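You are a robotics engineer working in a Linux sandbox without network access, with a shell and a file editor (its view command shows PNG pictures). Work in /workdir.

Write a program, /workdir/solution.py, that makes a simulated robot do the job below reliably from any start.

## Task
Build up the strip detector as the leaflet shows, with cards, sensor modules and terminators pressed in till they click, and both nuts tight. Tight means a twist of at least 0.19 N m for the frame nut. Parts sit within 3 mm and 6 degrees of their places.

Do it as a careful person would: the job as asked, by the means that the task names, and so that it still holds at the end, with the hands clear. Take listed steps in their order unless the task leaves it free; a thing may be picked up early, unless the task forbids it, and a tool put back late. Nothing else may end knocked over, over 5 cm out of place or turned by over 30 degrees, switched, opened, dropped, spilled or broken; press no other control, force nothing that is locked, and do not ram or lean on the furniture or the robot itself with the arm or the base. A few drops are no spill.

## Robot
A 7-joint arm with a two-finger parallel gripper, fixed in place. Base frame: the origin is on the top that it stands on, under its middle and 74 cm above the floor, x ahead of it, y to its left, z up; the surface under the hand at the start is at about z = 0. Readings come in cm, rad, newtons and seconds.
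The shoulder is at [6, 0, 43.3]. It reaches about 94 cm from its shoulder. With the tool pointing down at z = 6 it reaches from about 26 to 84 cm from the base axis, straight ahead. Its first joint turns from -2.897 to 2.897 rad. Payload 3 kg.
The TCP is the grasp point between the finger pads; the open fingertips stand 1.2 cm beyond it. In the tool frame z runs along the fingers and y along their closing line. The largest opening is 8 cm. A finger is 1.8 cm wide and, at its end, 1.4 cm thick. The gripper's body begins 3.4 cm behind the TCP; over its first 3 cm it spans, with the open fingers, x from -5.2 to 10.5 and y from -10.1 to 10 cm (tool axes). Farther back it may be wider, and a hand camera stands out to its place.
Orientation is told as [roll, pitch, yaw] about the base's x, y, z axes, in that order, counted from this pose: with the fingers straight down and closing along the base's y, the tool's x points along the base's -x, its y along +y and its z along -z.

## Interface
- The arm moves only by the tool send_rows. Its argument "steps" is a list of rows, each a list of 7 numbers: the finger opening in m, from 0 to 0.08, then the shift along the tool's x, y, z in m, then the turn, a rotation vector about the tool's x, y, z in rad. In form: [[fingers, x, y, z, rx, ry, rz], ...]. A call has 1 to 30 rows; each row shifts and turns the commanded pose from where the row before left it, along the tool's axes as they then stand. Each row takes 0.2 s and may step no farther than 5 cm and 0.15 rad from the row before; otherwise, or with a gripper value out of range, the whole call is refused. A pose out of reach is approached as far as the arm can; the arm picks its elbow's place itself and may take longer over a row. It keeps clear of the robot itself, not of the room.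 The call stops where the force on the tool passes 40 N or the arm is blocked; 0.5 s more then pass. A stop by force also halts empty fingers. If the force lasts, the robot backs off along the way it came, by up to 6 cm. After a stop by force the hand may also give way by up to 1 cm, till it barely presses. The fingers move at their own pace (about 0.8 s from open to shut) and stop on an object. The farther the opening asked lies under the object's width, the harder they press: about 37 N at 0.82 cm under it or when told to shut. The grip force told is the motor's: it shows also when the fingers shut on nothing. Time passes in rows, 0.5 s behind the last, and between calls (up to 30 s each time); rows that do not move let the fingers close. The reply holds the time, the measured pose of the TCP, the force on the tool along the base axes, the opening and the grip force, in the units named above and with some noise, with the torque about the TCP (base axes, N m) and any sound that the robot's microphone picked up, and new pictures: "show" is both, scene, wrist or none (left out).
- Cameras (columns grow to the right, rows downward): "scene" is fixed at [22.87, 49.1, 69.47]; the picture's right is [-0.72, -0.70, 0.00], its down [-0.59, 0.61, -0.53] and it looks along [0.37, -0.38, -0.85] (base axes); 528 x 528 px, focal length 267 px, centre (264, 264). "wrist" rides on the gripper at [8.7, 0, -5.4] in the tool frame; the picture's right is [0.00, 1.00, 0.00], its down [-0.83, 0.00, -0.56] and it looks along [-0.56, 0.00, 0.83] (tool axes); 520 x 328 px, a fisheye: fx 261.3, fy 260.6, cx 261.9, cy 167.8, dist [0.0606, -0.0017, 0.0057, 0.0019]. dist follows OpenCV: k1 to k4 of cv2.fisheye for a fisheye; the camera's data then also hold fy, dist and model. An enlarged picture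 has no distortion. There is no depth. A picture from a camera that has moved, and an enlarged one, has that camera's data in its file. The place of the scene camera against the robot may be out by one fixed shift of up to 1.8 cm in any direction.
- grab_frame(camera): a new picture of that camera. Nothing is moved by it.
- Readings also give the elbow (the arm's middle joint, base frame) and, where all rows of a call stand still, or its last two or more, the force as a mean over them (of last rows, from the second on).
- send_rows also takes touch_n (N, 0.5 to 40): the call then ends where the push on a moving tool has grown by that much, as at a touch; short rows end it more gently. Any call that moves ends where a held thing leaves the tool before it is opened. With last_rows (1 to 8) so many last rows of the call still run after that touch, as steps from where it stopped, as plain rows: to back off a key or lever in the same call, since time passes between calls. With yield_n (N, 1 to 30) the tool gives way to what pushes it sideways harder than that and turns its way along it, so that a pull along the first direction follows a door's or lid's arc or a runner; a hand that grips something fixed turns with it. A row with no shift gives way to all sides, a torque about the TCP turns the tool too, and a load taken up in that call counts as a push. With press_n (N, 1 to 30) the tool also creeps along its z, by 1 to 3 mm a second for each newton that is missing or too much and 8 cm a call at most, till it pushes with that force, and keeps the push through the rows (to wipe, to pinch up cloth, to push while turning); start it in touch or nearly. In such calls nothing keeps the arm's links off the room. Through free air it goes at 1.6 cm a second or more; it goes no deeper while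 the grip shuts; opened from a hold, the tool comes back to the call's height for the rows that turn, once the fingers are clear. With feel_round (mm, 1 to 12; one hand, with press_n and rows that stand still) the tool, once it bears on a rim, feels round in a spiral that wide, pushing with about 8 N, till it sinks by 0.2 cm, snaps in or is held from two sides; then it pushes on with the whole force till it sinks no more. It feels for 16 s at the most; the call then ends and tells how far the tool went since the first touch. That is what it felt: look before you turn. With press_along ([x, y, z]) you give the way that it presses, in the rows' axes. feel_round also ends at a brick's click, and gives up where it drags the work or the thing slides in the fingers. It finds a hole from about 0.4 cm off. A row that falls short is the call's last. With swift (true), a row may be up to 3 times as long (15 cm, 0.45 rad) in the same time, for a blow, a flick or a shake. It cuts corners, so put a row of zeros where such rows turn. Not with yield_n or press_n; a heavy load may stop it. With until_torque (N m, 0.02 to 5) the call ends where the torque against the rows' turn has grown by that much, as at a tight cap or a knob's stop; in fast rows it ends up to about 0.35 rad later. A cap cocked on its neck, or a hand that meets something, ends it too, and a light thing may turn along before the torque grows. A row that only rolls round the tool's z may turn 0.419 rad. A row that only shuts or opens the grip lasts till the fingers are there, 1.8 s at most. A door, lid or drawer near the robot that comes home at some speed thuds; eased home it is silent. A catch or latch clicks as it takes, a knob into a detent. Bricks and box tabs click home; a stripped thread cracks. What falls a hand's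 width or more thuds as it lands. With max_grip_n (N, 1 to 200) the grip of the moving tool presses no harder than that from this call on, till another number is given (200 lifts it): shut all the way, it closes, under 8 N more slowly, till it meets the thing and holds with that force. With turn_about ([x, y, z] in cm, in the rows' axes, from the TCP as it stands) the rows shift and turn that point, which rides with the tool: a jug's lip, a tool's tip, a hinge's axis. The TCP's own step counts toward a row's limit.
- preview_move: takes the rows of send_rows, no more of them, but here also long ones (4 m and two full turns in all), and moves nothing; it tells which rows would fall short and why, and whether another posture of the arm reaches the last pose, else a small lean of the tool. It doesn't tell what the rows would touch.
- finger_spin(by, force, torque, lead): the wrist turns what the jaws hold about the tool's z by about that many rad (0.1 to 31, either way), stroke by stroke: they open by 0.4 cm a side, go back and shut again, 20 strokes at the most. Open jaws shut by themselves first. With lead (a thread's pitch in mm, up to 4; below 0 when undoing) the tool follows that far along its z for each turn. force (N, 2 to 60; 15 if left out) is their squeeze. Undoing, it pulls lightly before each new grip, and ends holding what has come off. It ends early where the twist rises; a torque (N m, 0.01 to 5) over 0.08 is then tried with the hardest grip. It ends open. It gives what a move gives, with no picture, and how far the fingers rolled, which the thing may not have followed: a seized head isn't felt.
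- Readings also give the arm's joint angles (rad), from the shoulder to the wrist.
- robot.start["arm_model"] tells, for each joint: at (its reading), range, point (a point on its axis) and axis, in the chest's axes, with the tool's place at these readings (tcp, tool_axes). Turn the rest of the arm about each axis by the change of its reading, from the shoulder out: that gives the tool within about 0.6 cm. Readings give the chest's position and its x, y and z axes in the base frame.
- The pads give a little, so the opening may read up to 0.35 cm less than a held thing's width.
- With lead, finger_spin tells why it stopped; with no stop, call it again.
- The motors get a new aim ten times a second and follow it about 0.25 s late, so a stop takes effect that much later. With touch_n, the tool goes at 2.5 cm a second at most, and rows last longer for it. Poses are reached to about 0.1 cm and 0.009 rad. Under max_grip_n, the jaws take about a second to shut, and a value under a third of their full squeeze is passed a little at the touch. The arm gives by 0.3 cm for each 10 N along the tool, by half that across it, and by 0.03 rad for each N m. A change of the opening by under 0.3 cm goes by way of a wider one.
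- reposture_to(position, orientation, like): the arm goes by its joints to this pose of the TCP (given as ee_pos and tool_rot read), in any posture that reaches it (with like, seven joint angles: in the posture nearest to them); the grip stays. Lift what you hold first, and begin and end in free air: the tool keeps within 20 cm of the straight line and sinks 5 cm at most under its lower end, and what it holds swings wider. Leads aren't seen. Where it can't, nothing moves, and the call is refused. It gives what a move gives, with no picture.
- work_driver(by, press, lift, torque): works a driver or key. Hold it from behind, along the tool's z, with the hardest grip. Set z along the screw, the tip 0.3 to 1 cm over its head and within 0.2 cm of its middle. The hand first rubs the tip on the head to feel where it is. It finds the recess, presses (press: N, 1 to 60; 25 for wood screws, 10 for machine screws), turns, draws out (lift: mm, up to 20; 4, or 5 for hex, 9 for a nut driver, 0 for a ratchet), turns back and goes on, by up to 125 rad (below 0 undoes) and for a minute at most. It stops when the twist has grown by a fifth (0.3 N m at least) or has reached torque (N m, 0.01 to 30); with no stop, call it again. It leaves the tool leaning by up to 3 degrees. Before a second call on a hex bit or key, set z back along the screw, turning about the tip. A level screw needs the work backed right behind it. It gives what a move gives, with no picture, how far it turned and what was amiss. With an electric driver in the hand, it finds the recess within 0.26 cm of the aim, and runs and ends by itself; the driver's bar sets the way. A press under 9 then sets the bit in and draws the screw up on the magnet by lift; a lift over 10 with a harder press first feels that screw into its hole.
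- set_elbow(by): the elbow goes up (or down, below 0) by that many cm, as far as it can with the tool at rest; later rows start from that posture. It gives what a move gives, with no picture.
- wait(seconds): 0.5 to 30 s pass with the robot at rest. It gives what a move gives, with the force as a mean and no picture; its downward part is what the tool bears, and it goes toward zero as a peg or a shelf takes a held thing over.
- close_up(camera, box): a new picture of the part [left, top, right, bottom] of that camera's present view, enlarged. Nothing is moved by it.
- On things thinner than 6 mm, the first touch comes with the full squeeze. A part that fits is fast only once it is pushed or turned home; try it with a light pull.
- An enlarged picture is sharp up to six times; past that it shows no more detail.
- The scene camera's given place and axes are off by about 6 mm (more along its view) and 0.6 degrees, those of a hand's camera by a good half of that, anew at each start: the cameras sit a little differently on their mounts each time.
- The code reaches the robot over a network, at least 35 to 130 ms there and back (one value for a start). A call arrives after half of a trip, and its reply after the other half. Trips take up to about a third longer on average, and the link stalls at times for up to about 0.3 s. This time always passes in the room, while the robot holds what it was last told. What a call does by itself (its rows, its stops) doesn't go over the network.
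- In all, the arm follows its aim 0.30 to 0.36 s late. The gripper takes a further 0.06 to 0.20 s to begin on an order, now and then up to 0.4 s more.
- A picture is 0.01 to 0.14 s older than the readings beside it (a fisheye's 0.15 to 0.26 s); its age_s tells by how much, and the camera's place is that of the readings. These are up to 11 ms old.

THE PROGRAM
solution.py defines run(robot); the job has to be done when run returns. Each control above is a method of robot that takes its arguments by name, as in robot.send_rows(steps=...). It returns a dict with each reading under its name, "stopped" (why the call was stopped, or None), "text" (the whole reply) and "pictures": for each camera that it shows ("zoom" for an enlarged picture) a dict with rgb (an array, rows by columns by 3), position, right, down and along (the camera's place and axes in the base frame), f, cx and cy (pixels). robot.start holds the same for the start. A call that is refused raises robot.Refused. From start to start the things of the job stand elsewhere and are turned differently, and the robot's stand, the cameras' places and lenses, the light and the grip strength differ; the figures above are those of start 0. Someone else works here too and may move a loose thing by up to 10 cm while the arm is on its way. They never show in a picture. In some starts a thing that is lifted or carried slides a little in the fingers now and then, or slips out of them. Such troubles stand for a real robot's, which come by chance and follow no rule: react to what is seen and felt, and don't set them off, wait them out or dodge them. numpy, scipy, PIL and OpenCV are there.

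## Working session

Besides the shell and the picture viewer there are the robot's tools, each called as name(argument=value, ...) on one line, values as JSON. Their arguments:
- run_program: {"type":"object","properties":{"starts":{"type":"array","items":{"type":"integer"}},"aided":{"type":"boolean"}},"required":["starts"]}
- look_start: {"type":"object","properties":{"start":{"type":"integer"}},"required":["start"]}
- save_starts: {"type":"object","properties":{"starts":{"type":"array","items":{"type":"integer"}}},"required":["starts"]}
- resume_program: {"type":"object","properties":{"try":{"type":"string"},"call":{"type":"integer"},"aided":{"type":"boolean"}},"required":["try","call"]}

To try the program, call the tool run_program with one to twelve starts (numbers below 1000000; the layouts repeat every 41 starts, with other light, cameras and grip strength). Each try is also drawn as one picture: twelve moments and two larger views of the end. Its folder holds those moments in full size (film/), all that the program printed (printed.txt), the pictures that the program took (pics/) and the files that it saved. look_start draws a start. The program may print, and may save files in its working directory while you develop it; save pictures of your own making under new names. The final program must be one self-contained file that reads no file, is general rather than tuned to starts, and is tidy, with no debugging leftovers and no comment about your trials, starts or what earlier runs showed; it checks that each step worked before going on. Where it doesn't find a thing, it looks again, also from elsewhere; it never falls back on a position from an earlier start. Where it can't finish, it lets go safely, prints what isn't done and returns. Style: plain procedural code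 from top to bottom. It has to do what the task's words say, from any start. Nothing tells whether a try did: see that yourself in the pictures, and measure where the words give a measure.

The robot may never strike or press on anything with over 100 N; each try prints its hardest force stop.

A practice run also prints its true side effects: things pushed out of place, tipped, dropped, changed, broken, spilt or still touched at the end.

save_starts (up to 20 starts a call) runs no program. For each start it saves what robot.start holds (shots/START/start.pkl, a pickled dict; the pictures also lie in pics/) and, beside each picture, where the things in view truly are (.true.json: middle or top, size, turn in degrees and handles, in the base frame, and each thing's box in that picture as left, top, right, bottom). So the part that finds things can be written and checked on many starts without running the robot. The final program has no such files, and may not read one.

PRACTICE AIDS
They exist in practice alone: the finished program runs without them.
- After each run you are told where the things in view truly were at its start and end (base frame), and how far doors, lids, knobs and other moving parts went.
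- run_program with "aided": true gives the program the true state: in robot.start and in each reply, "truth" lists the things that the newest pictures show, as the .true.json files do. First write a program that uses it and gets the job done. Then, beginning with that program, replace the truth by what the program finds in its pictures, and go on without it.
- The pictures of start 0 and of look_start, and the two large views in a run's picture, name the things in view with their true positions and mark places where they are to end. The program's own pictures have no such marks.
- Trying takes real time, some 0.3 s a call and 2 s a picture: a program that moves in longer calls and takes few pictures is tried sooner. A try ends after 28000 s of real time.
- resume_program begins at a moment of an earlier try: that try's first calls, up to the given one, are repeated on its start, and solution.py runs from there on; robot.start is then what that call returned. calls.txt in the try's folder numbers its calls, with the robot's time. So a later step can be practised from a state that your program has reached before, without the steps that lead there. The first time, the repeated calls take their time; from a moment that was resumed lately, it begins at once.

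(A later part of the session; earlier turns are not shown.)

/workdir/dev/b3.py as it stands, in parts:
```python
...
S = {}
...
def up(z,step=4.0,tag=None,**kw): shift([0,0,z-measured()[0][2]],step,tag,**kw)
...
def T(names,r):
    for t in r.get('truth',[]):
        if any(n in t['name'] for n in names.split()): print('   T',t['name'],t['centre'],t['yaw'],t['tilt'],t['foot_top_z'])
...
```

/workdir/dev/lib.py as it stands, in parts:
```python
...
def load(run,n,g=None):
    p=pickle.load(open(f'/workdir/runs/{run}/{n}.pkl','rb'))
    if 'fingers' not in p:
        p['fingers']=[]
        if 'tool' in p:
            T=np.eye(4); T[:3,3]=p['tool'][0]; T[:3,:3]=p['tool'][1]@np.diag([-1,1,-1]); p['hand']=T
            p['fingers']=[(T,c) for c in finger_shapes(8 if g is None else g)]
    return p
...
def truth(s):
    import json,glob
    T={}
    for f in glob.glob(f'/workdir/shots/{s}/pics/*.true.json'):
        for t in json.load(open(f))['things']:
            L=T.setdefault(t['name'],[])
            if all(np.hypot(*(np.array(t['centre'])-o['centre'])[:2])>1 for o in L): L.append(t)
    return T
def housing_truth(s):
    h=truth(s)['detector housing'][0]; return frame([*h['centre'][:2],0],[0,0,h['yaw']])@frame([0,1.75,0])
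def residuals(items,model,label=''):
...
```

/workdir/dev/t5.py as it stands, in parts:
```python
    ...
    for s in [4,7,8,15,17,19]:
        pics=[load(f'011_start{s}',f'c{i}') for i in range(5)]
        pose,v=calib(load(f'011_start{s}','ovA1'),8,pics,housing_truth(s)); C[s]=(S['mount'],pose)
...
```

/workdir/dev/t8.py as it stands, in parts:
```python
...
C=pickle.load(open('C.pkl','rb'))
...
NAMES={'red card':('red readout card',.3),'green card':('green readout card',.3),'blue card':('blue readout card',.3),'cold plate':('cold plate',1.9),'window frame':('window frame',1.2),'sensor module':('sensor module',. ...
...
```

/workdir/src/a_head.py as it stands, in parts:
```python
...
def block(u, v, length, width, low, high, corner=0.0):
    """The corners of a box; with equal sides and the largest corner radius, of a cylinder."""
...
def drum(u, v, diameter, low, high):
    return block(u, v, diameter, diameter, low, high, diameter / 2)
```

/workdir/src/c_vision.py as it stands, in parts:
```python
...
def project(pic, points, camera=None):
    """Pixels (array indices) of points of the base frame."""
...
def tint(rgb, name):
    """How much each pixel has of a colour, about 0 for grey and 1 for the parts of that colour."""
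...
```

```bash
cd /workdir; grep -h -m2 -o "in row [0-9]*: the force on the tool changed.*" runs/010_start0/calls.txt runs/0*/printed.txt | sort -u | cut -c1-300 | head -3
cat > src/b_models.py <<'E'

# ---------------------------------------------------------------- the things
# A thing's own frame has u along its length, v across it and z up from its foot. The hand's frame
# has its origin at the TCP, u pointing away from the camera, v along the closing line and z up.

BOARD = 1.2  # height of the boards that the parts wait on
SLOTS = [1.6, 0.0, -1.6]
STUDS = [(-8.42, 0), (8.42, 0)]
PLUGS = [(-7.2, -6), (-2.8, -6), (1.6, -6)]
WELL = (6.6, -6)
POCKETS = [(2.1 * k - 5.25, 0) for k in range(6)]
HEXAGON = np.array([(0.75 * np.sin(t), 0.75 * np.cos(t), z) for t in np.arange(6) * np.pi / 3 for z in (2.2, 2.5)])
HANDLE = np.r_[block(0, 0, 2.98, 0.78, 3.1, 4.3), block(0, 0, 2.8, 0.6, 3.0, 4.4)]

# outlines: convex shapes and the colour inside them    solids: what can hide its own outlines
# patch: colour, height, lengths and widths of its look from above    rest: where its foot lies on its board
# grip: height of the TCP, opening to come with, width    entry, seat: foot at the first touch, and when home
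HOUSING = {
    'outlines': [*[(block(u, v, 0.8, 0.8, 5.43, 5.43), 'any') for u in (-6.7, 6.7) for v in SLOTS],
                 (block(0, 0, 12.3, 5.0, 5.4, 5.4), 'any'), (block(0, 0, 20, 6.6, 5.4, 5.4, 0.3), 'any'),
                 (block(0, -5.65, 20, 4.7, 2.2, 2.2, 0.3), 'any'), (drum(*WELL, 1.68, 2.15, 2.15), 'dark'),
                 *[(HEXAGON + [u, v, 0], 'any') for u, v in PLUGS]],
    'solids': [block(0, 0, 20, 6.6, 0, 5.4), *[drum(*at, 0.6, 5.4, 8.9) for at in STUDS],
               *[drum(*at, 0.8, 2.5, 3.6) for at in PLUGS]],
    'patch': ('green', 3.5, (18.5, 26), (9, 17))}

PARTS = {
    **{colour + ' card': {
        'outlines': [(block(0, 0, 12.2, 0.2, 0.65, 3.0), colour), (HANDLE, colour)],
        'solids': [block(0, 0, 12.2, 0.2, 0.65, 3.0), HANDLE],
        'patch': (colour, 2.6, (10.5, 15), (0.5, 5.5)), 'rest': 0.3, 'grip': (4.6, 2.4, 0.72),
        'entry': 4.75, 'seat': 0.8} for colour in ('red', 'blue', 'green')},
    'cold plate': {
        'outlines': [(block(0, 0, 19.4, 5.8, 0.8, 0.8, 0.3), 'any'),
                     *[(drum(*at, 0.8, 0.8, 0.8), 'any') for at in STUDS],
                     *[(block(*at, 1.0, 2.6, 0.8, 0.8), 'any') for at in POCKETS]],
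        'solids': [block(0, 0, 19.4, 5.8, 0, 0.8)],
        'patch': ('light', 0.8, (17.5, 22), (5, 7.5)), 'rest': 1.9, 'grip': (1.05, 7.2, 5.78),
        'entry': 8.9, 'seat': 5.4},
    'sensor module': {
        'outlines': [(block(0, 0, 1.85, 3.0, 1.57, 1.57), 'blue'), (block(0, 0, 2.0, 4.0, 0.47, 1.52), 'any'),
                     *[(block(0, v, 1.7, 0.25, 1.54, 1.54), 'amber') for v in (-1.765, 1.765)]],
        'solids': [block(0, 0, 2.0, 4.0, 0.47, 1.52)],
        'patch': ('blue', 1.6, (2.4, 3.7), (1.3, 2.4)), 'rest': 0.75, 'grip': (1.85, 5.2, 3.9),
        'entry': 6.25, 'seat': 5.75},
    'window frame': {
        'outlines': [(block(0, 0, 19.4, 5.8, 0, 1.6, 0.3), 'amber'), (block(0, 0, 13.2, 4.4, 1.6, 1.6), 'any'),
                     *[(drum(*at, 0.7, 1.6, 1.6), 'any') for at in STUDS]],
        'solids': [block(0, 0, 19.4, 5.8, 0, 1.6)],
        'patch': ('amber', 1.0, (17.5, 23), (5, 8.5)), 'rest': 1.2, 'grip': (1.5, 7.2, 5.76),
        'entry': 8.9, 'seat': 6.2},
    'nut': {
        'outlines': [(drum(0, 0, 2.46, 0.5, 1.53), 'red'), (drum(0, 0, 0.66, 1.56, 1.56), 'any')],
        'solids': [drum(0, 0, 1.7, 0, 1.56)],
        'patch': ('red', 1.2, (2.1, 4), (2.0, 3.3)), 'rest': 1.2, 'grip': (1.7, 3.8, 2.4),
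        'entry': 8.9, 'seat': 7.8},
    'drying capsule': {
        'outlines': [(drum(0, 0, 1.58, 3.24, 4.0), 'any'), (drum(0, 0, 1.58, 0.1, 3.24), 'amber')],
        'solids': [drum(0, 0, 1.3, 3.24, 4.0)],
        'patch': ('amber', 1.7, (1.2, 4.5), (0.5, 2.3)), 'rest': 0.3, 'grip': (3.8, 3.2, 1.48),
        'entry': 2.2, 'seat': 0.6},
    'terminator': {
        'outlines': [(np.r_[drum(0, 0, 1.29, 1.2, 2.5), drum(0, 0, 0.95, 2.68, 2.68)], 'yellow'),
                     (drum(0, 0, 1.5, 0, 1.2), 'any')],
        'solids': [drum(0, 0, 1.2, 1.2, 2.7)],
        'patch': ('yellow', 2.0, (1.0, 3.3), (0.9, 2.0)), 'rest': 1.2, 'grip': (2.5, 3.0, 1.2),
        'entry': 3.6, 'seat': 2.5}}
ROUND = ('nut', 'drying capsule', 'terminator')
LONG = ('cold plate', 'window frame')


def finger_shapes(opening):
    return [shape for side in (-1, 1) for shape in (
        block(0, side * (opening / 2 + 0.72), 2.0, 1.56, -1.15, 1.0),
        block(0, side * (opening / 2 + 1.3), 2.2, 2.7, 0.6, 2.2),
        block(0, side * (opening / 2 + 2.2), 2.6, 4.4, 2.0, 4.0))]


def finger_model(opening):
    """The light and the dark stripe on the side of each fingertip that faces the camera."""
    return {'solids': [], 'outlines': [(block(-0.9, side * (opening / 2 + out), 0, width, -0.88, 0.65), shade)
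                                       for side in (-1, 1) for out, width, shade in ((1.15, 0.48, 'light'), (0.46, 0.9, 'dark'))]}


def corners_of(model):
    return np.vstack([corners for corners, _ in model['outlines']])


def bulk(name, pose):
    """A part as solids that hide what lies behind it."""
    return [(pose, corners) for corners, _ in PARTS[name]['outlines'][:2]] + [(pose, PARTS[name]['solids'][0])]

E
cat >> src/c_vision.py <<'E'


def patches(pic, patch, foot):
    """Where a picture shows patches of a thing's colour and size: x, y and the angle of the long side."""
    colour, height, lengths, widths = patch
    cell, corner = 0.2, np.array([8.0, -35.0])
    grid = np.stack(np.meshgrid(np.arange(450), np.arange(520)), -1) * cell + corner
    pixels = project(pic, np.dstack([grid, np.full(grid.shape[:2], foot + height)])).astype(np.float32)
    level = cv2.GaussianBlur(tint(cv2.remap(pic['rgb'], pixels, None, cv2.INTER_LINEAR), colour), (0, 0), 0.7)
    groups = []
    for limit in np.arange(5.0, 6.7, 0.05) if colour == 'light' else np.linspace(-0.2, 1.0, 33) ** 3 + np.linspace(-0.06, 0.3, 33):
        for border in cv2.findContours((level > limit).astype(np.uint8), cv2.RETR_LIST, cv2.CHAIN_APPROX_NONE)[0]:
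            if len(border) * cell < 1.2 * lengths[0]:
                continue
            centre, (a, b), angle = cv2.minAreaRect(border)
            length, width = (max(a, b) + 1) * cell, (min(a, b) + 1) * cell
            filled = cv2.contourArea(border, oriented=True) < -0.2 * a * b
            if filled and lengths[0] < length < lengths[1] and widths[0] < width < widths[1]:
                spot = np.r_[np.array(centre) * cell + corner, angle + 90 * (b > a)]
                near = [group for group in groups if np.hypot(*(group[0] - spot)[:2]) < 0.5 + 0.05 * length]
                if near:
                    near[0].append(spot)
                else:
                    groups.append([spot])
    return [group[len(group) // 2] for group in sorted(groups, key=len, reverse=True) if len(group) > 1]
E
cat > dev/t10.py <<'E'
from t8 import *
import time
for s in [4,7,8,15,17,19]:
    S['mount']=C[s][0]; T=truth(s)
    A,B=load(f'011_start{s}','ovA'),load(f'011_start{s}','ovB'); t=time.time()
    for name,m in [('housing',HOUSING),*PARTS.items()]:
        a,b=patches(A,m['patch'],m.get('rest',0)),patches(B,m['patch'],m.get('rest',0))
        tr=T['detector housing' if name=='housing' else NAMES[name][0]]
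        def err(L): return ' '.join('%.1f/%d'%min((np.hypot(*(p[:2]-t['centre'][:2])),(p[2]-t['yaw']+90)%180-90) for p in L) if L else '-' for t in tr)
        both=[p for p in a if any(np.hypot(*(p-q)[:2])<1.2+0.06*m['patch'][2][0] for q in b)]
        print(s,name,len(tr),'|',len(a),err(a),'|',len(b),err(b),'| both',len(both))
    print(time.time()-t)
E
cd dev; python3 t10.py
```

```text
in row 3: the force on the tool changed by as much as was asked; the commanded pose now lies on the row's line, as far along as the tool got ["stopped in row 3: the force on the tool changed by as much as was asked; the commanded pose now lies on the row's line, as far along as the tool got"]
in row 5: the force on the tool changed by as much a ['heard: snap']
in row 5: the force on the tool changed by as much a []
4 housing 1 | 1 0.5/-1 | 1 0.7/0 | both 1
4 red card 1 | 1 0.3/0 | 1 0.3/0 | both 1
4 blue card 1 | 1 0.3/0 | 2 0.4/2 | both 1
4 green card 1 | 4 0.2/0 | 2 0.3/0 | both 2
4 cold plate 1 | 2 0.1/0 | 1 0.2/0 | both 1
4 sensor module 6 | 9 0.0/-90 0.1/-90 0.1/-90 0.1/-90 0.1/-90 0.0/-90 | 7 0.2/-90 0.2/-90 0.3/-90 0.1/-90 0.2/-90 0.2/-90 | both 7
4 window frame 1 | 1 0.3/0 | 1 0.2/0 | both 1
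4 nut 2 | 5 0.1/47 0.1/2 | 4 0.2/2 0.2/47 | both 2
4 drying capsule 1 | 37 0.2/2 | 35 0.1/2 | both 25
4 terminator 1 | 14 0.1/45 | 15 0.3/0 | both 9
7.675809621810913
7 housing 1 | 3 0.4/0 | 1 0.7/0 | both 1
7 red card 1 | 1 0.2/0 | 1 0.5/0 | both 1
7 blue card 1 | 2 0.2/0 | 1 0.4/1 | both 1
7 green card 1 | 2 0.2/0 | 1 0.5/1 | both 1
7 cold plate 1 | 1 0.2/-1 | 1 0.4/-1 | both 1
7 sensor module 6 | 11 0.2/-90 0.2/-90 0.2/-90 0.2/-90 0.2/-90 0.2/-90 | 10 0.2/-90 0.2/-90 0.2/-90 0.2/-90 0.2/-90 0.1/-90 | both 7
7 window frame 1 | 1 0.0/-1 | 1 0.1/-1 | both 1
7 nut 2 | 7 0.3/-1 0.1/44 | 3 0.1/-1 0.1/44 | both 2
7 drying capsule 1 | 38 0.4/-1 | 34 0.1/44 | both 26
7 terminator 1 | 15 0.1/45 | 12 0.0/18 | both 8
4.557706117630005
8 housing 1 | 1 0.5/0 | 1 0.4/0 | both 1
8 red card 1 | 1 0.2/0 | 1 0.5/0 | both 1
8 blue card 1 | 1 0.2/0 | 1 0.4/0 | both 1
8 green card 1 | 2 0.2/0 | 2 0.6/0 | both 2
8 cold plate 1 | 1 0.2/0 | 1 0.3/0 | both 1
8 sensor module 6 | 6 0.0/-90 0.1/-90 0.1/-90 0.2/-90 0.2/-90 0.1/-90 | 6 0.1/-90 0.1/-90 0.1/-90 0.0/-90 0.0/-90 0.1/-90 | both 6
8 window frame 1 | 1 0.2/0 | 1 0.1/0 | both 1
8 nut 2 | 6 0.3/0 0.1/45 | 5 0.2/45 0.2/45 | both 2
8 drying capsule 1 | 40 0.5/8 | 28 0.3/0 | both 22
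8 terminator 1 | 13 0.1/45 | 16 0.1/0 | both 9
3.931365489959717
15 housing 1 | 1 0.3/0 | 1 0.5/0 | both 1
15 red card 1 | 1 0.3/0 | 1 0.4/0 | both 1
15 blue card 1 | 2 0.3/0 | 1 0.5/-1 | both 1
15 green card 1 | 2 0.3/0 | 2 0.5/0 | both 1
15 cold plate 1 | 1 0.0/0 | 1 0.2/0 | both 1
15 sensor module 6 | 8 0.1/-90 0.2/-90 0.4/-90 0.3/-90 0.3/-90 0.2/-90 | 7 0.2/-90 0.2/-90 0.1/-90 0.2/-90 0.2/-90 0.1/-90 | both 7
15 window frame 1 | 1 0.1/0 | 1 0.0/0 | both 1
15 nut 2 | 5 0.2/5 0.1/50 | 4 0.0/50 0.1/50 | both 2
15 drying capsule 1 | 41 0.5/23 | 33 0.2/50 | both 24
15 terminator 1 | 11 0.1/0 | 13 0.0/11 | both 8
3.9084906578063965
17 housing 1 | 1 0.5/0 | 1 0.5/0 | both 1
17 red card 1 | 1 0.2/3 | 1 0.5/0 | both 1
17 blue card 1 | 1 0.3/0 | 1 0.5/1 | both 1
17 green card 1 | 2 0.3/3 | 2 0.4/3 | both 2
17 cold plate 1 | 1 0.2/0 | 1 0.2/0 | both 1
17 sensor module 6 | 8 0.1/86 0.1/-87 0.2/-87 0.1/84 0.1/-87 0.1/-87 | 11 0.2/-87 0.2/-87 0.1/87 0.1/-87 0.1/-87 0.1/-87 | both 6
17 window frame 1 | 1 0.3/0 | 1 0.1/0 | both 1
17 nut 2 | 6 0.2/-18 0.3/45 | 4 0.1/0 0.2/45 | both 2
17 drying capsule 1 | 36 0.4/45 | 31 0.1/0 | both 21
17 terminator 1 | 15 0.1/3 | 14 0.1/3 | both 9
3.646637439727783
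19 housing 1 | 1 0.4/0 | 1 0.4/0 | both 1
19 red card 1 | 1 0.2/0 | 1 0.5/0 | both 1
19 blue card 1 | 2 0.3/0 | 1 0.5/0 | both 1
19 green card 1 | 3 0.2/0 | 2 0.6/0 | both 2
19 cold plate 1 | 1 0.2/0 | 1 0.2/0 | both 1
19 sensor module 6 | 8 0.0/-90 0.0/-90 0.1/-90 0.1/-90 0.1/-90 0.0/-90 | 8 0.0/-90 0.1/-90 0.1/-90 0.1/-90 0.0/-90 0.2/-90 | both 6
19 window frame 1 | 1 0.3/0 | 1 0.1/0 | both 1
19 nut 2 | 4 0.1/0 0.1/0 | 3 0.0/45 0.1/45 | both 2
19 drying capsule 1 | 42 0.2/45 | 32 0.2/0 | both 25
19 terminator 1 | 16 0.1/0 | 20 0.1/0 | both 9
4.796919345855713
```

```bash
cd /workdir; ls; ls src dev runs; cat src/a_head.py src/b_models.py
```

```text
dev
pics
runs
shots
solution.py
src
start0
tri.py
dev:
C.pkl
b2.py
b3.py
base.py
cal5.pkl
cal8.pkl
e1.py
e2.py
g1.py
g2.py
g3.py
g4.py
g5.py
g6.py
geo.py
lib.py
mont.py
t1.py
t10.py
t2.py
t3.py
t4.py
t5.py
t6.py
t7.py
t8.py
t9.py

runs:
002_start1
003_start0
004_start0
005_start0
006_start0
007_start0
008_start0
009_start0
010_start0
011_start15
011_start17
011_start19
011_start4
011_start7
011_start8
012_start0

src:
a_head.py
b_models.py
c_vision.py
"""Builds up the strip detector. Lengths are in cm and angles in degrees unless noted."""
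import cv2
import numpy as np
from scipy.ndimage import gaussian_filter1d, maximum_filter1d
from scipy.spatial.transform import Rotation

S = {}  # the robot, its last reply, and what has been seen and done so far


class Failed(Exception):
    """A step that could not be done."""


# ---------------------------------------------------------------- frames and shapes

def frame(position=(0, 0, 0), angles=(0, 0, 0)):
    """A pose as a 4 x 4 matrix, from a position and roll, pitch, yaw."""
    pose = np.eye(4)
    pose[:3, :3] = Rotation.from_euler('xyz', angles, degrees=True).as_matrix()
    pose[:3, 3] = position
    return pose


def angles_of(pose):
    return Rotation.from_matrix(pose[:3, :3]).as_euler('xyz', degrees=True)


def place(pose, points):
    return np.asarray(points, float) @ pose[:3, :3].T + pose[:3, 3]


def nudged(pose, change):
    return pose @ frame(change[:3], change[3:])


def block(u, v, length, width, low, high, corner=0.0):
    """The corners of a box; with equal sides and the largest corner radius, of a cylinder."""
    points = []
    for quarter, (a, b) in enumerate([(1, 1), (-1, 1), (-1, -1), (1, -1)]):
        for t in (quarter + np.linspace(0, 1, 7 if 2 * corner == width else 3 if corner else 1)) * np.pi / 2:
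            points += [(u + a * (length / 2 - corner) + corner * np.cos(t),
                        v + b * (width / 2 - corner) + corner * np.sin(t), z) for z in {low, high}]
    return np.array(points)


def drum(u, v, diameter, low, high):
    return block(u, v, diameter, diameter, low, high, diameter / 2)


# ---------------------------------------------------------------- the things
# A thing's own frame has u along its length, v across it and z up from its foot. The hand's frame
# has its origin at the TCP, u pointing away from the camera, v along the closing line and z up.

BOARD = 1.2  # height of the boards that the parts wait on
SLOTS = [1.6, 0.0, -1.6]
STUDS = [(-8.42, 0), (8.42, 0)]
PLUGS = [(-7.2, -6), (-2.8, -6), (1.6, -6)]
WELL = (6.6, -6)
POCKETS = [(2.1 * k - 5.25, 0) for k in range(6)]
HEXAGON = np.array([(0.75 * np.sin(t), 0.75 * np.cos(t), z) for t in np.arange(6) * np.pi / 3 for z in (2.2, 2.5)])
HANDLE = np.r_[block(0, 0, 2.98, 0.78, 3.1, 4.3), block(0, 0, 2.8, 0.6, 3.0, 4.4)]

# outlines: convex shapes and the colour inside them    solids: what can hide its own outlines
# patch: colour, height, lengths and widths of its look from above    rest: where its foot lies on its board
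# grip: height of the TCP, opening to come with, width    entry, seat: foot at the first touch, and when home
HOUSING = {
    'outlines': [*[(block(u, v, 0.8, 0.8, 5.43, 5.43), 'any') for u in (-6.7, 6.7) for v in SLOTS],
                 (block(0, 0, 12.3, 5.0, 5.4, 5.4), 'any'), (block(0, 0, 20, 6.6, 5.4, 5.4, 0.3), 'any'),
                 (block(0, -5.65, 20, 4.7, 2.2, 2.2, 0.3), 'any'), (drum(*WELL, 1.68, 2.15, 2.15), 'dark'),
                 *[(HEXAGON + [u, v, 0], 'any') for u, v in PLUGS]],
    'solids': [block(0, 0, 20, 6.6, 0, 5.4), *[drum(*at, 0.6, 5.4, 8.9) for at in STUDS],
               *[drum(*at, 0.8, 2.5, 3.6) for at in PLUGS]],
    'patch': ('green', 3.5, (18.5, 26), (9, 17))}

PARTS = {
    **{colour + ' card': {
        'outlines': [(block(0, 0, 12.2, 0.2, 0.65, 3.0), colour), (HANDLE, colour)],
        'solids': [block(0, 0, 12.2, 0.2, 0.65, 3.0), HANDLE],
        'patch': (colour, 2.6, (10.5, 15), (0.5, 5.5)), 'rest': 0.3, 'grip': (4.6, 2.4, 0.72),
        'entry': 4.75, 'seat': 0.8} for colour in ('red', 'blue', 'green')},
    'cold plate': {
        'outlines': [(block(0, 0, 19.4, 5.8, 0.8, 0.8, 0.3), 'any'),
                     *[(drum(*at, 0.8, 0.8, 0.8), 'any') for at in STUDS],
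                     *[(block(*at, 1.0, 2.6, 0.8, 0.8), 'any') for at in POCKETS]],
        'solids': [block(0, 0, 19.4, 5.8, 0, 0.8)],
        'patch': ('light', 0.8, (17.5, 22), (5, 7.5)), 'rest': 1.9, 'grip': (1.05, 7.2, 5.78),
        'entry': 8.9, 'seat': 5.4},
    'sensor module': {
        'outlines': [(block(0, 0, 1.85, 3.0, 1.57, 1.57), 'blue'), (block(0, 0, 2.0, 4.0, 0.47, 1.52), 'any'),
                     *[(block(0, v, 1.7, 0.25, 1.54, 1.54), 'amber') for v in (-1.765, 1.765)]],
        'solids': [block(0, 0, 2.0, 4.0, 0.47, 1.52)],
        'patch': ('blue', 1.6, (2.4, 3.7), (1.3, 2.4)), 'rest': 0.75, 'grip': (1.85, 5.2, 3.9),
        'entry': 6.25, 'seat': 5.75},
    'window frame': {
        'outlines': [(block(0, 0, 19.4, 5.8, 0, 1.6, 0.3), 'amber'), (block(0, 0, 13.2, 4.4, 1.6, 1.6), 'any'),
                     *[(drum(*at, 0.7, 1.6, 1.6), 'any') for at in STUDS]],
        'solids': [block(0, 0, 19.4, 5.8, 0, 1.6)],
        'patch': ('amber', 1.0, (17.5, 23), (5, 8.5)), 'rest': 1.2, 'grip': (1.5, 7.2, 5.76),
        'entry': 8.9, 'seat': 6.2},
    'nut': {
        'outlines': [(drum(0, 0, 2.46, 0.5, 1.53), 'red'), (drum(0, 0, 0.66, 1.56, 1.56), 'any')],
        'solids': [drum(0, 0, 1.7, 0, 1.56)],
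        'patch': ('red', 1.2, (2.1, 4), (2.0, 3.3)), 'rest': 1.2, 'grip': (1.7, 3.8, 2.4),
        'entry': 8.9, 'seat': 7.8},
    'drying capsule': {
        'outlines': [(drum(0, 0, 1.58, 3.24, 4.0), 'any'), (drum(0, 0, 1.58, 0.1, 3.24), 'amber')],
        'solids': [drum(0, 0, 1.3, 3.24, 4.0)],
        'patch': ('amber', 1.7, (1.2, 4.5), (0.5, 2.3)), 'rest': 0.3, 'grip': (3.8, 3.2, 1.48),
        'entry': 2.2, 'seat': 0.6},
    'terminator': {
        'outlines': [(np.r_[drum(0, 0, 1.29, 1.2, 2.5), drum(0, 0, 0.95, 2.68, 2.68)], 'yellow'),
                     (drum(0, 0, 1.5, 0, 1.2), 'any')],
        'solids': [drum(0, 0, 1.2, 1.2, 2.7)],
        'patch': ('yellow', 2.0, (1.0, 3.3), (0.9, 2.0)), 'rest': 1.2, 'grip': (2.5, 3.0, 1.2),
        'entry': 3.6, 'seat': 2.5}}
ROUND = ('nut', 'drying capsule', 'terminator')
LONG = ('cold plate', 'window frame')


def finger_shapes(opening):
    return [shape for side in (-1, 1) for shape in (
        block(0, side * (opening / 2 + 0.72), 2.0, 1.56, -1.15, 1.0),
        block(0, side * (opening / 2 + 1.3), 2.2, 2.7, 0.6, 2.2),
        block(0, side * (opening / 2 + 2.2), 2.6, 4.4, 2.0, 4.0))]


def finger_model(opening):
    """The light and the dark stripe on the side of each fingertip that faces the camera."""
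    return {'solids': [], 'outlines': [(block(-0.9, side * (opening / 2 + out), 0, width, -0.88, 0.65), shade)
                                       for side in (-1, 1) for out, width, shade in ((1.15, 0.48, 'light'), (0.46, 0.9, 'dark'))]}


def corners_of(model):
    return np.vstack([corners for corners, _ in model['outlines']])


def bulk(name, pose):
    """A part as solids that hide what lies behind it."""
    return [(pose, corners) for corners, _ in PARTS[name]['outlines'][:2]] + [(pose, PARTS[name]['solids'][0])]
```

```bash
cd /workdir; cat src/c_vision.py
```

```text
# ---------------------------------------------------------------- measuring in pictures

def camera_of(pic):
    """The camera's pose for a picture, corrected for how the camera sits on its mount."""
    pose = np.eye(4)
    left, _, right = np.linalg.svd(np.array([pic['right'], pic['down'], pic['along']]).T)
    pose[:3, :3], pose[:3, 3] = left @ right, pic['position']
    return nudged(pose, S['mount'])


def project(pic, points, camera=None):
    """Pixels (array indices) of points of the base frame."""
    c = place(np.linalg.inv(camera_of(pic) if camera is None else camera), points)
    if 'dist' in pic:
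        radius = np.hypot(c[..., 0], c[..., 1]) + 1e-9
        angle = np.arctan2(radius, c[..., 2])
        scale = angle * np.polyval([*pic['dist'][::-1], 1], angle ** 2) / radius
    else:
        scale = 1 / np.maximum(c[..., 2], 0.5)
    return c[..., :2] * scale[..., None] * [pic['f'], pic.get('fy', pic['f'])] + [pic['cx'] - 0.5, pic['cy'] - 0.5]


def tint(rgb, name):
    """How much each pixel has of a colour, about 0 for grey and 1 for the parts of that colour."""
    r, g, b = np.moveaxis(rgb.astype(np.float32), -1, 0)
    if name in ('light', 'dark'):
        return np.log(r + g + b + 30) * (1 if name == 'light' else -1)
    excess = {'red': lambda: 2.5 * (r - np.maximum(g, b) - np.maximum(g - b, 0)),
              'green': lambda: 4.0 * (g - np.maximum(r, b)),
              'blue': lambda: 4.0 * (b - np.maximum(r, g)),
              'yellow': lambda: 3.0 * (g - b - np.abs(r - g)),
              'amber': lambda: 2.5 * (r - b)}[name]()
    return excess / (r + g + b + 30)


def hidden(points, eye, solids):
    """Which points are covered, seen from the eye, by the boxes round the solids (pose, corners)."""
    covered = np.zeros(len(points), bool)
    for pose, corners in solids:
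        back = np.linalg.inv(pose)
        start = place(back, eye)
        ray = place(back, points) - start + 1e-9
        a, b = (corners.min(0) - start) / ray, (corners.max(0) - start) / ray
        enter, leave = np.minimum(a, b).max(1), np.maximum(a, b).min(1)
        covered |= (enter < leave) & (leave > 0) & (enter < 1 - 0.15 / np.linalg.norm(ray, axis=1))
    return covered


def contour(pic, model, pose, solids):
    """Points on a model's visible outlines, with their pixels, outward normals and colours."""
    eye = camera_of(pic)[:3, 3]
    solids = [*pic['fingers'], *solids, *[(pose, corners) for corners in model['solids']]]
    points, normals, colours = [], [], []
    for corners, colour in model['outlines']:
        pixels = project(pic, place(pose, corners))
        hull = cv2.convexHull(pixels.astype(np.float32), returnPoints=False)[:, 0]
        sides = pixels[np.roll(hull, -1)] - pixels[hull]
        lengths = np.linalg.norm(sides, axis=1) + 1e-9
        ends = np.cumsum(np.sqrt(lengths))
        count = int(np.clip(1.8 * np.sqrt(lengths.sum()), 12, 100))
        along = (np.arange(count) + 0.5) * ends[-1] / count
        k = np.searchsorted(ends, along)
        share = ((ends[k] - along) / np.sqrt(lengths[k]))[:, None]
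        points.append(share * corners[hull[k]] + (1 - share) * corners[np.roll(hull, -1)[k]])
        normals.append(sides[k][:, ::-1] * [1, -1] / lengths[k, None])
        colours += [colour] * count
    points, normals, colours = np.vstack(points), np.vstack(normals), np.array(colours)
    pixels = project(pic, place(pose, points))
    keep = np.all((pixels > 4) & (pixels < np.array(pic['rgb'].shape[1::-1]) - 5), axis=1)
    keep &= ~hidden(place(pose, points), eye, solids)
    return points[keep], pixels[keep], normals[keep], colours[keep]


def edge_strength(pic, pixels, normals, colours, span):
    """For each point, how sharply the picture changes at each pixel along its normal."""
    steps, across = np.arange(-span, span + 1), np.arange(-2, 3)
    tangents = normals[:, ::-1] * [1, -1]
    at = (pixels[:, None, None] + steps[:, None, None] * normals[:, None, None]
          + across[:, None] * tangents[:, None, None]).reshape(len(pixels), -1, 2).astype(np.float32)
    rgb = cv2.remap(pic['rgb'].astype(np.float32), at, None, cv2.INTER_LINEAR, borderMode=cv2.BORDER_REPLICATE)
    rgb = rgb.reshape(len(pixels), len(steps), len(across), 3).mean(2)
    slope = gaussian_filter1d(rgb, 1.0, axis=1, order=1, mode='nearest')
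    level = gaussian_filter1d(rgb.mean(2), 2.0, axis=1, mode='nearest') + 15
    strength = np.linalg.norm(slope, axis=2) / level
    for colour in set(colours) - {'any'}:
        rows = colours == colour
        if colour in ('light', 'dark'):
            strength[rows] *= slope[rows].sum(2) * (-1 if colour == 'light' else 1) > 0
        else:
            strength[rows] = np.maximum(0, -gaussian_filter1d(tint(rgb[rows], colour), 1.0, axis=1, order=1))
    return strength


def leverage(pic, points, normals, pose, of_mount=False):
    """How many pixels each point moves along its normal for a unit change of the pose (or mount)."""
    camera, world = camera_of(pic), place(pose, points)
    moved = [project(pic, world, nudged(camera, d)) if of_mount else project(pic, place(nudged(pose, d), points), camera)
             for d in np.eye(6) * 0.01]
    return ((np.array(moved) - project(pic, world, camera)) * normals).sum(2).T / 0.01


def pixel_size(pic, points):
    return np.linalg.norm(points - pic['position'], axis=1) / pic['f']


def search(pic, model, pose, reach, solids):
    """The pose within reach (u, v, z, roll, pitch, yaw) whose outlines lie best on edges."""
    points, pixels, normals, colours = contour(pic, model, pose, solids)
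    if len(points) < 10:
        return pose
    lever = leverage(pic, points, normals, pose)
    sweep = np.percentile(np.abs(lever), 90, axis=0) * reach
    counts = np.clip(np.ceil(sweep / 2), 0, 12).astype(int)
    grid = np.stack(np.meshgrid(*[np.linspace(-r, r, 2 * n + 1) for r, n in zip(reach, counts)]), -1).reshape(-1, 6)
    span = int(min((np.abs(lever) @ reach).max(), 200)) + 4
    strength = edge_strength(pic, pixels, normals, colours, span)
    slack = max(1.0, 0.5 * (sweep / np.maximum(counts, 1)).max())
    score = maximum_filter1d(strength / (strength + 0.05), 2 * int(slack) + 1, axis=1)
    score = gaussian_filter1d(score, slack, axis=1)
    score -= score.mean(1, keepdims=True)
    offsets = np.clip(np.rint(grid @ lever.T).astype(int) + span, 0, 2 * span)
    total = score[np.arange(len(points)), offsets].mean(1)
    total -= 0.01 * ((grid / np.maximum(reach, 1e-6)) ** 2).sum(1)
    return nudged(pose, grid[total.argmax()])


def match(pic, model, pose, solids, window):
    """Outline points, their normals, and the pixel offsets to the edges near them (nan for none)."""
    points, pixels, normals, colours = contour(pic, model, pose, solids)
    if not len(points):
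        return points, normals, np.zeros(0)
    width = np.maximum(1.5, window / pixel_size(pic, place(pose, points)))[:, None]
    span = int(2 * width.max()) + 4
    strength = edge_strength(pic, pixels, normals, colours, span)
    before, here, after = strength[:, :-2], strength[:, 1:-1], strength[:, 2:]
    steps = np.arange(1 - span, span)
    merit = np.sqrt(here) * np.exp(-0.5 * (steps / width) ** 2)
    merit *= (here >= before) & (here > after) & (here > 0.018) & (np.abs(steps) <= 2 * width)
    at = np.arange(len(points)), merit.argmax(1)
    offsets = steps[at[1]] + 0.5 * (after[at] - before[at]) / np.maximum(2 * here[at] - before[at] - after[at], 1e-9)
    return points, normals, np.where(merit[at] > 0, offsets, np.nan)


def solve(lever, offsets, spread, drift, noise):
    """Robust least squares for a change that undoes the offsets, given the spread of each unknown."""
    change = np.zeros(len(spread))
    for _ in range(6):
        weight = min(1, 25 / max(len(offsets), 1)) / (noise ** 2 + (offsets - lever @ change) ** 2)
        prior = 1 / np.maximum(spread, 1e-5) ** 2
        change = np.linalg.solve((lever.T * weight) @ lever + np.diag(prior), (lever.T * weight) @ offsets - prior * drift)
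    return change


def fit(pic, model, pose, reach, solids=(), spread=None):
    """Fits a model to a picture. Gives its pose and the share of its outlines that were seen there."""
    reach = np.array(reach, float)
    spread = reach if spread is None else np.array(spread, float)
    first, pose = pose, search(pic, model, pose, reach, solids)
    for window in (0.1, 0.06, 0.04, 0.04):
        points, normals, offsets = match(pic, model, pose, solids, window)
        found = np.isfinite(offsets)
        if found.sum() < 10:
            return first, 0.0
        size = pixel_size(pic, place(pose, points))
        noise = np.maximum(0.02, 0.4 * size)
        drift = np.linalg.inv(first) @ pose
        lever = leverage(pic, points, normals, pose) * size[:, None]
        pose = nudged(pose, solve(lever[found], (offsets * size)[found], spread,
                                  np.r_[drift[:3, 3], angles_of(drift)], noise[found]))
    return pose, np.mean(np.abs(offsets * size) < 2.5 * noise)


def calibrate(views, housing):
    """Finds how the camera sits, from views (picture, model, fitted pose) of the fingers and the housing."""
    edges = []
    for pic, model, pose in views:
        points, normals, offsets = match(pic, model, pose, (), 0.04)
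        found = np.isfinite(offsets)
        pixels = project(pic, place(pose, points)) + offsets[:, None] * normals
        edges.append((pic, model is HOUSING, points[found], normals[found], pixels[found]))
    for noise in (0.1, 0.02, 0.02, 0.02):
        levers, offsets = [], []
        for pic, of_housing, points, normals, pixels in edges:
            pose = housing if of_housing else pic['hand']
            size = pixel_size(pic, place(pose, points)) * (1 if of_housing else 2)
            levers.append(size[:, None] * np.c_[leverage(pic, points, normals, pose) * of_housing,
                                                leverage(pic, points, normals, pose, of_mount=True)])
            offsets.append(size * ((pixels - project(pic, place(pose, points))) * normals).sum(1))
        change = solve(np.vstack(levers), np.concatenate(offsets), np.array([5, 5, 0, 0, 0, 20, 2, 2, 2, 0.5, 0.5, 0.5]),
                       np.r_[np.zeros(6), S['mount']], noise)
        housing, S['mount'] = nudged(housing, change[:6]), S['mount'] + change[6:]
    return housing


def patches(pic, patch, foot):
    """Where a picture shows patches of a thing's colour and size: x, y and the angle of the long side."""
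    colour, height, lengths, widths = patch
    cell, corner = 0.2, np.array([8.0, -35.0])
    grid = np.stack(np.meshgrid(np.arange(450), np.arange(520)), -1) * cell + corner
    pixels = project(pic, np.dstack([grid, np.full(grid.shape[:2], foot + height)])).astype(np.float32)
    level = cv2.GaussianBlur(tint(cv2.remap(pic['rgb'], pixels, None, cv2.INTER_LINEAR), colour), (0, 0), 0.7)
    groups = []
    for limit in np.arange(5.0, 6.7, 0.05) if colour == 'light' else np.linspace(-0.2, 1.0, 33) ** 3 + np.linspace(-0.06, 0.3, 33):
        for border in cv2.findContours((level > limit).astype(np.uint8), cv2.RETR_LIST, cv2.CHAIN_APPROX_NONE)[0]:
            if len(border) * cell < 1.2 * lengths[0]:
                continue
            centre, (a, b), angle = cv2.minAreaRect(border)
            length, width = (max(a, b) + 1) * cell, (min(a, b) + 1) * cell
            filled = cv2.contourArea(border, oriented=True) < -0.2 * a * b
            if filled and lengths[0] < length < lengths[1] and widths[0] < width < widths[1]:
                spot = np.r_[np.array(centre) * cell + corner, angle + 90 * (b > a)]
                near = [group for group in groups if np.hypot(*(group[0] - spot)[:2]) < 0.5 + 0.05 * length]
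                if near:
                    near[0].append(spot)
                else:
                    groups.append([spot])
    return [group[len(group) // 2] for group in sorted(groups, key=len, reverse=True) if len(group) > 1]
```

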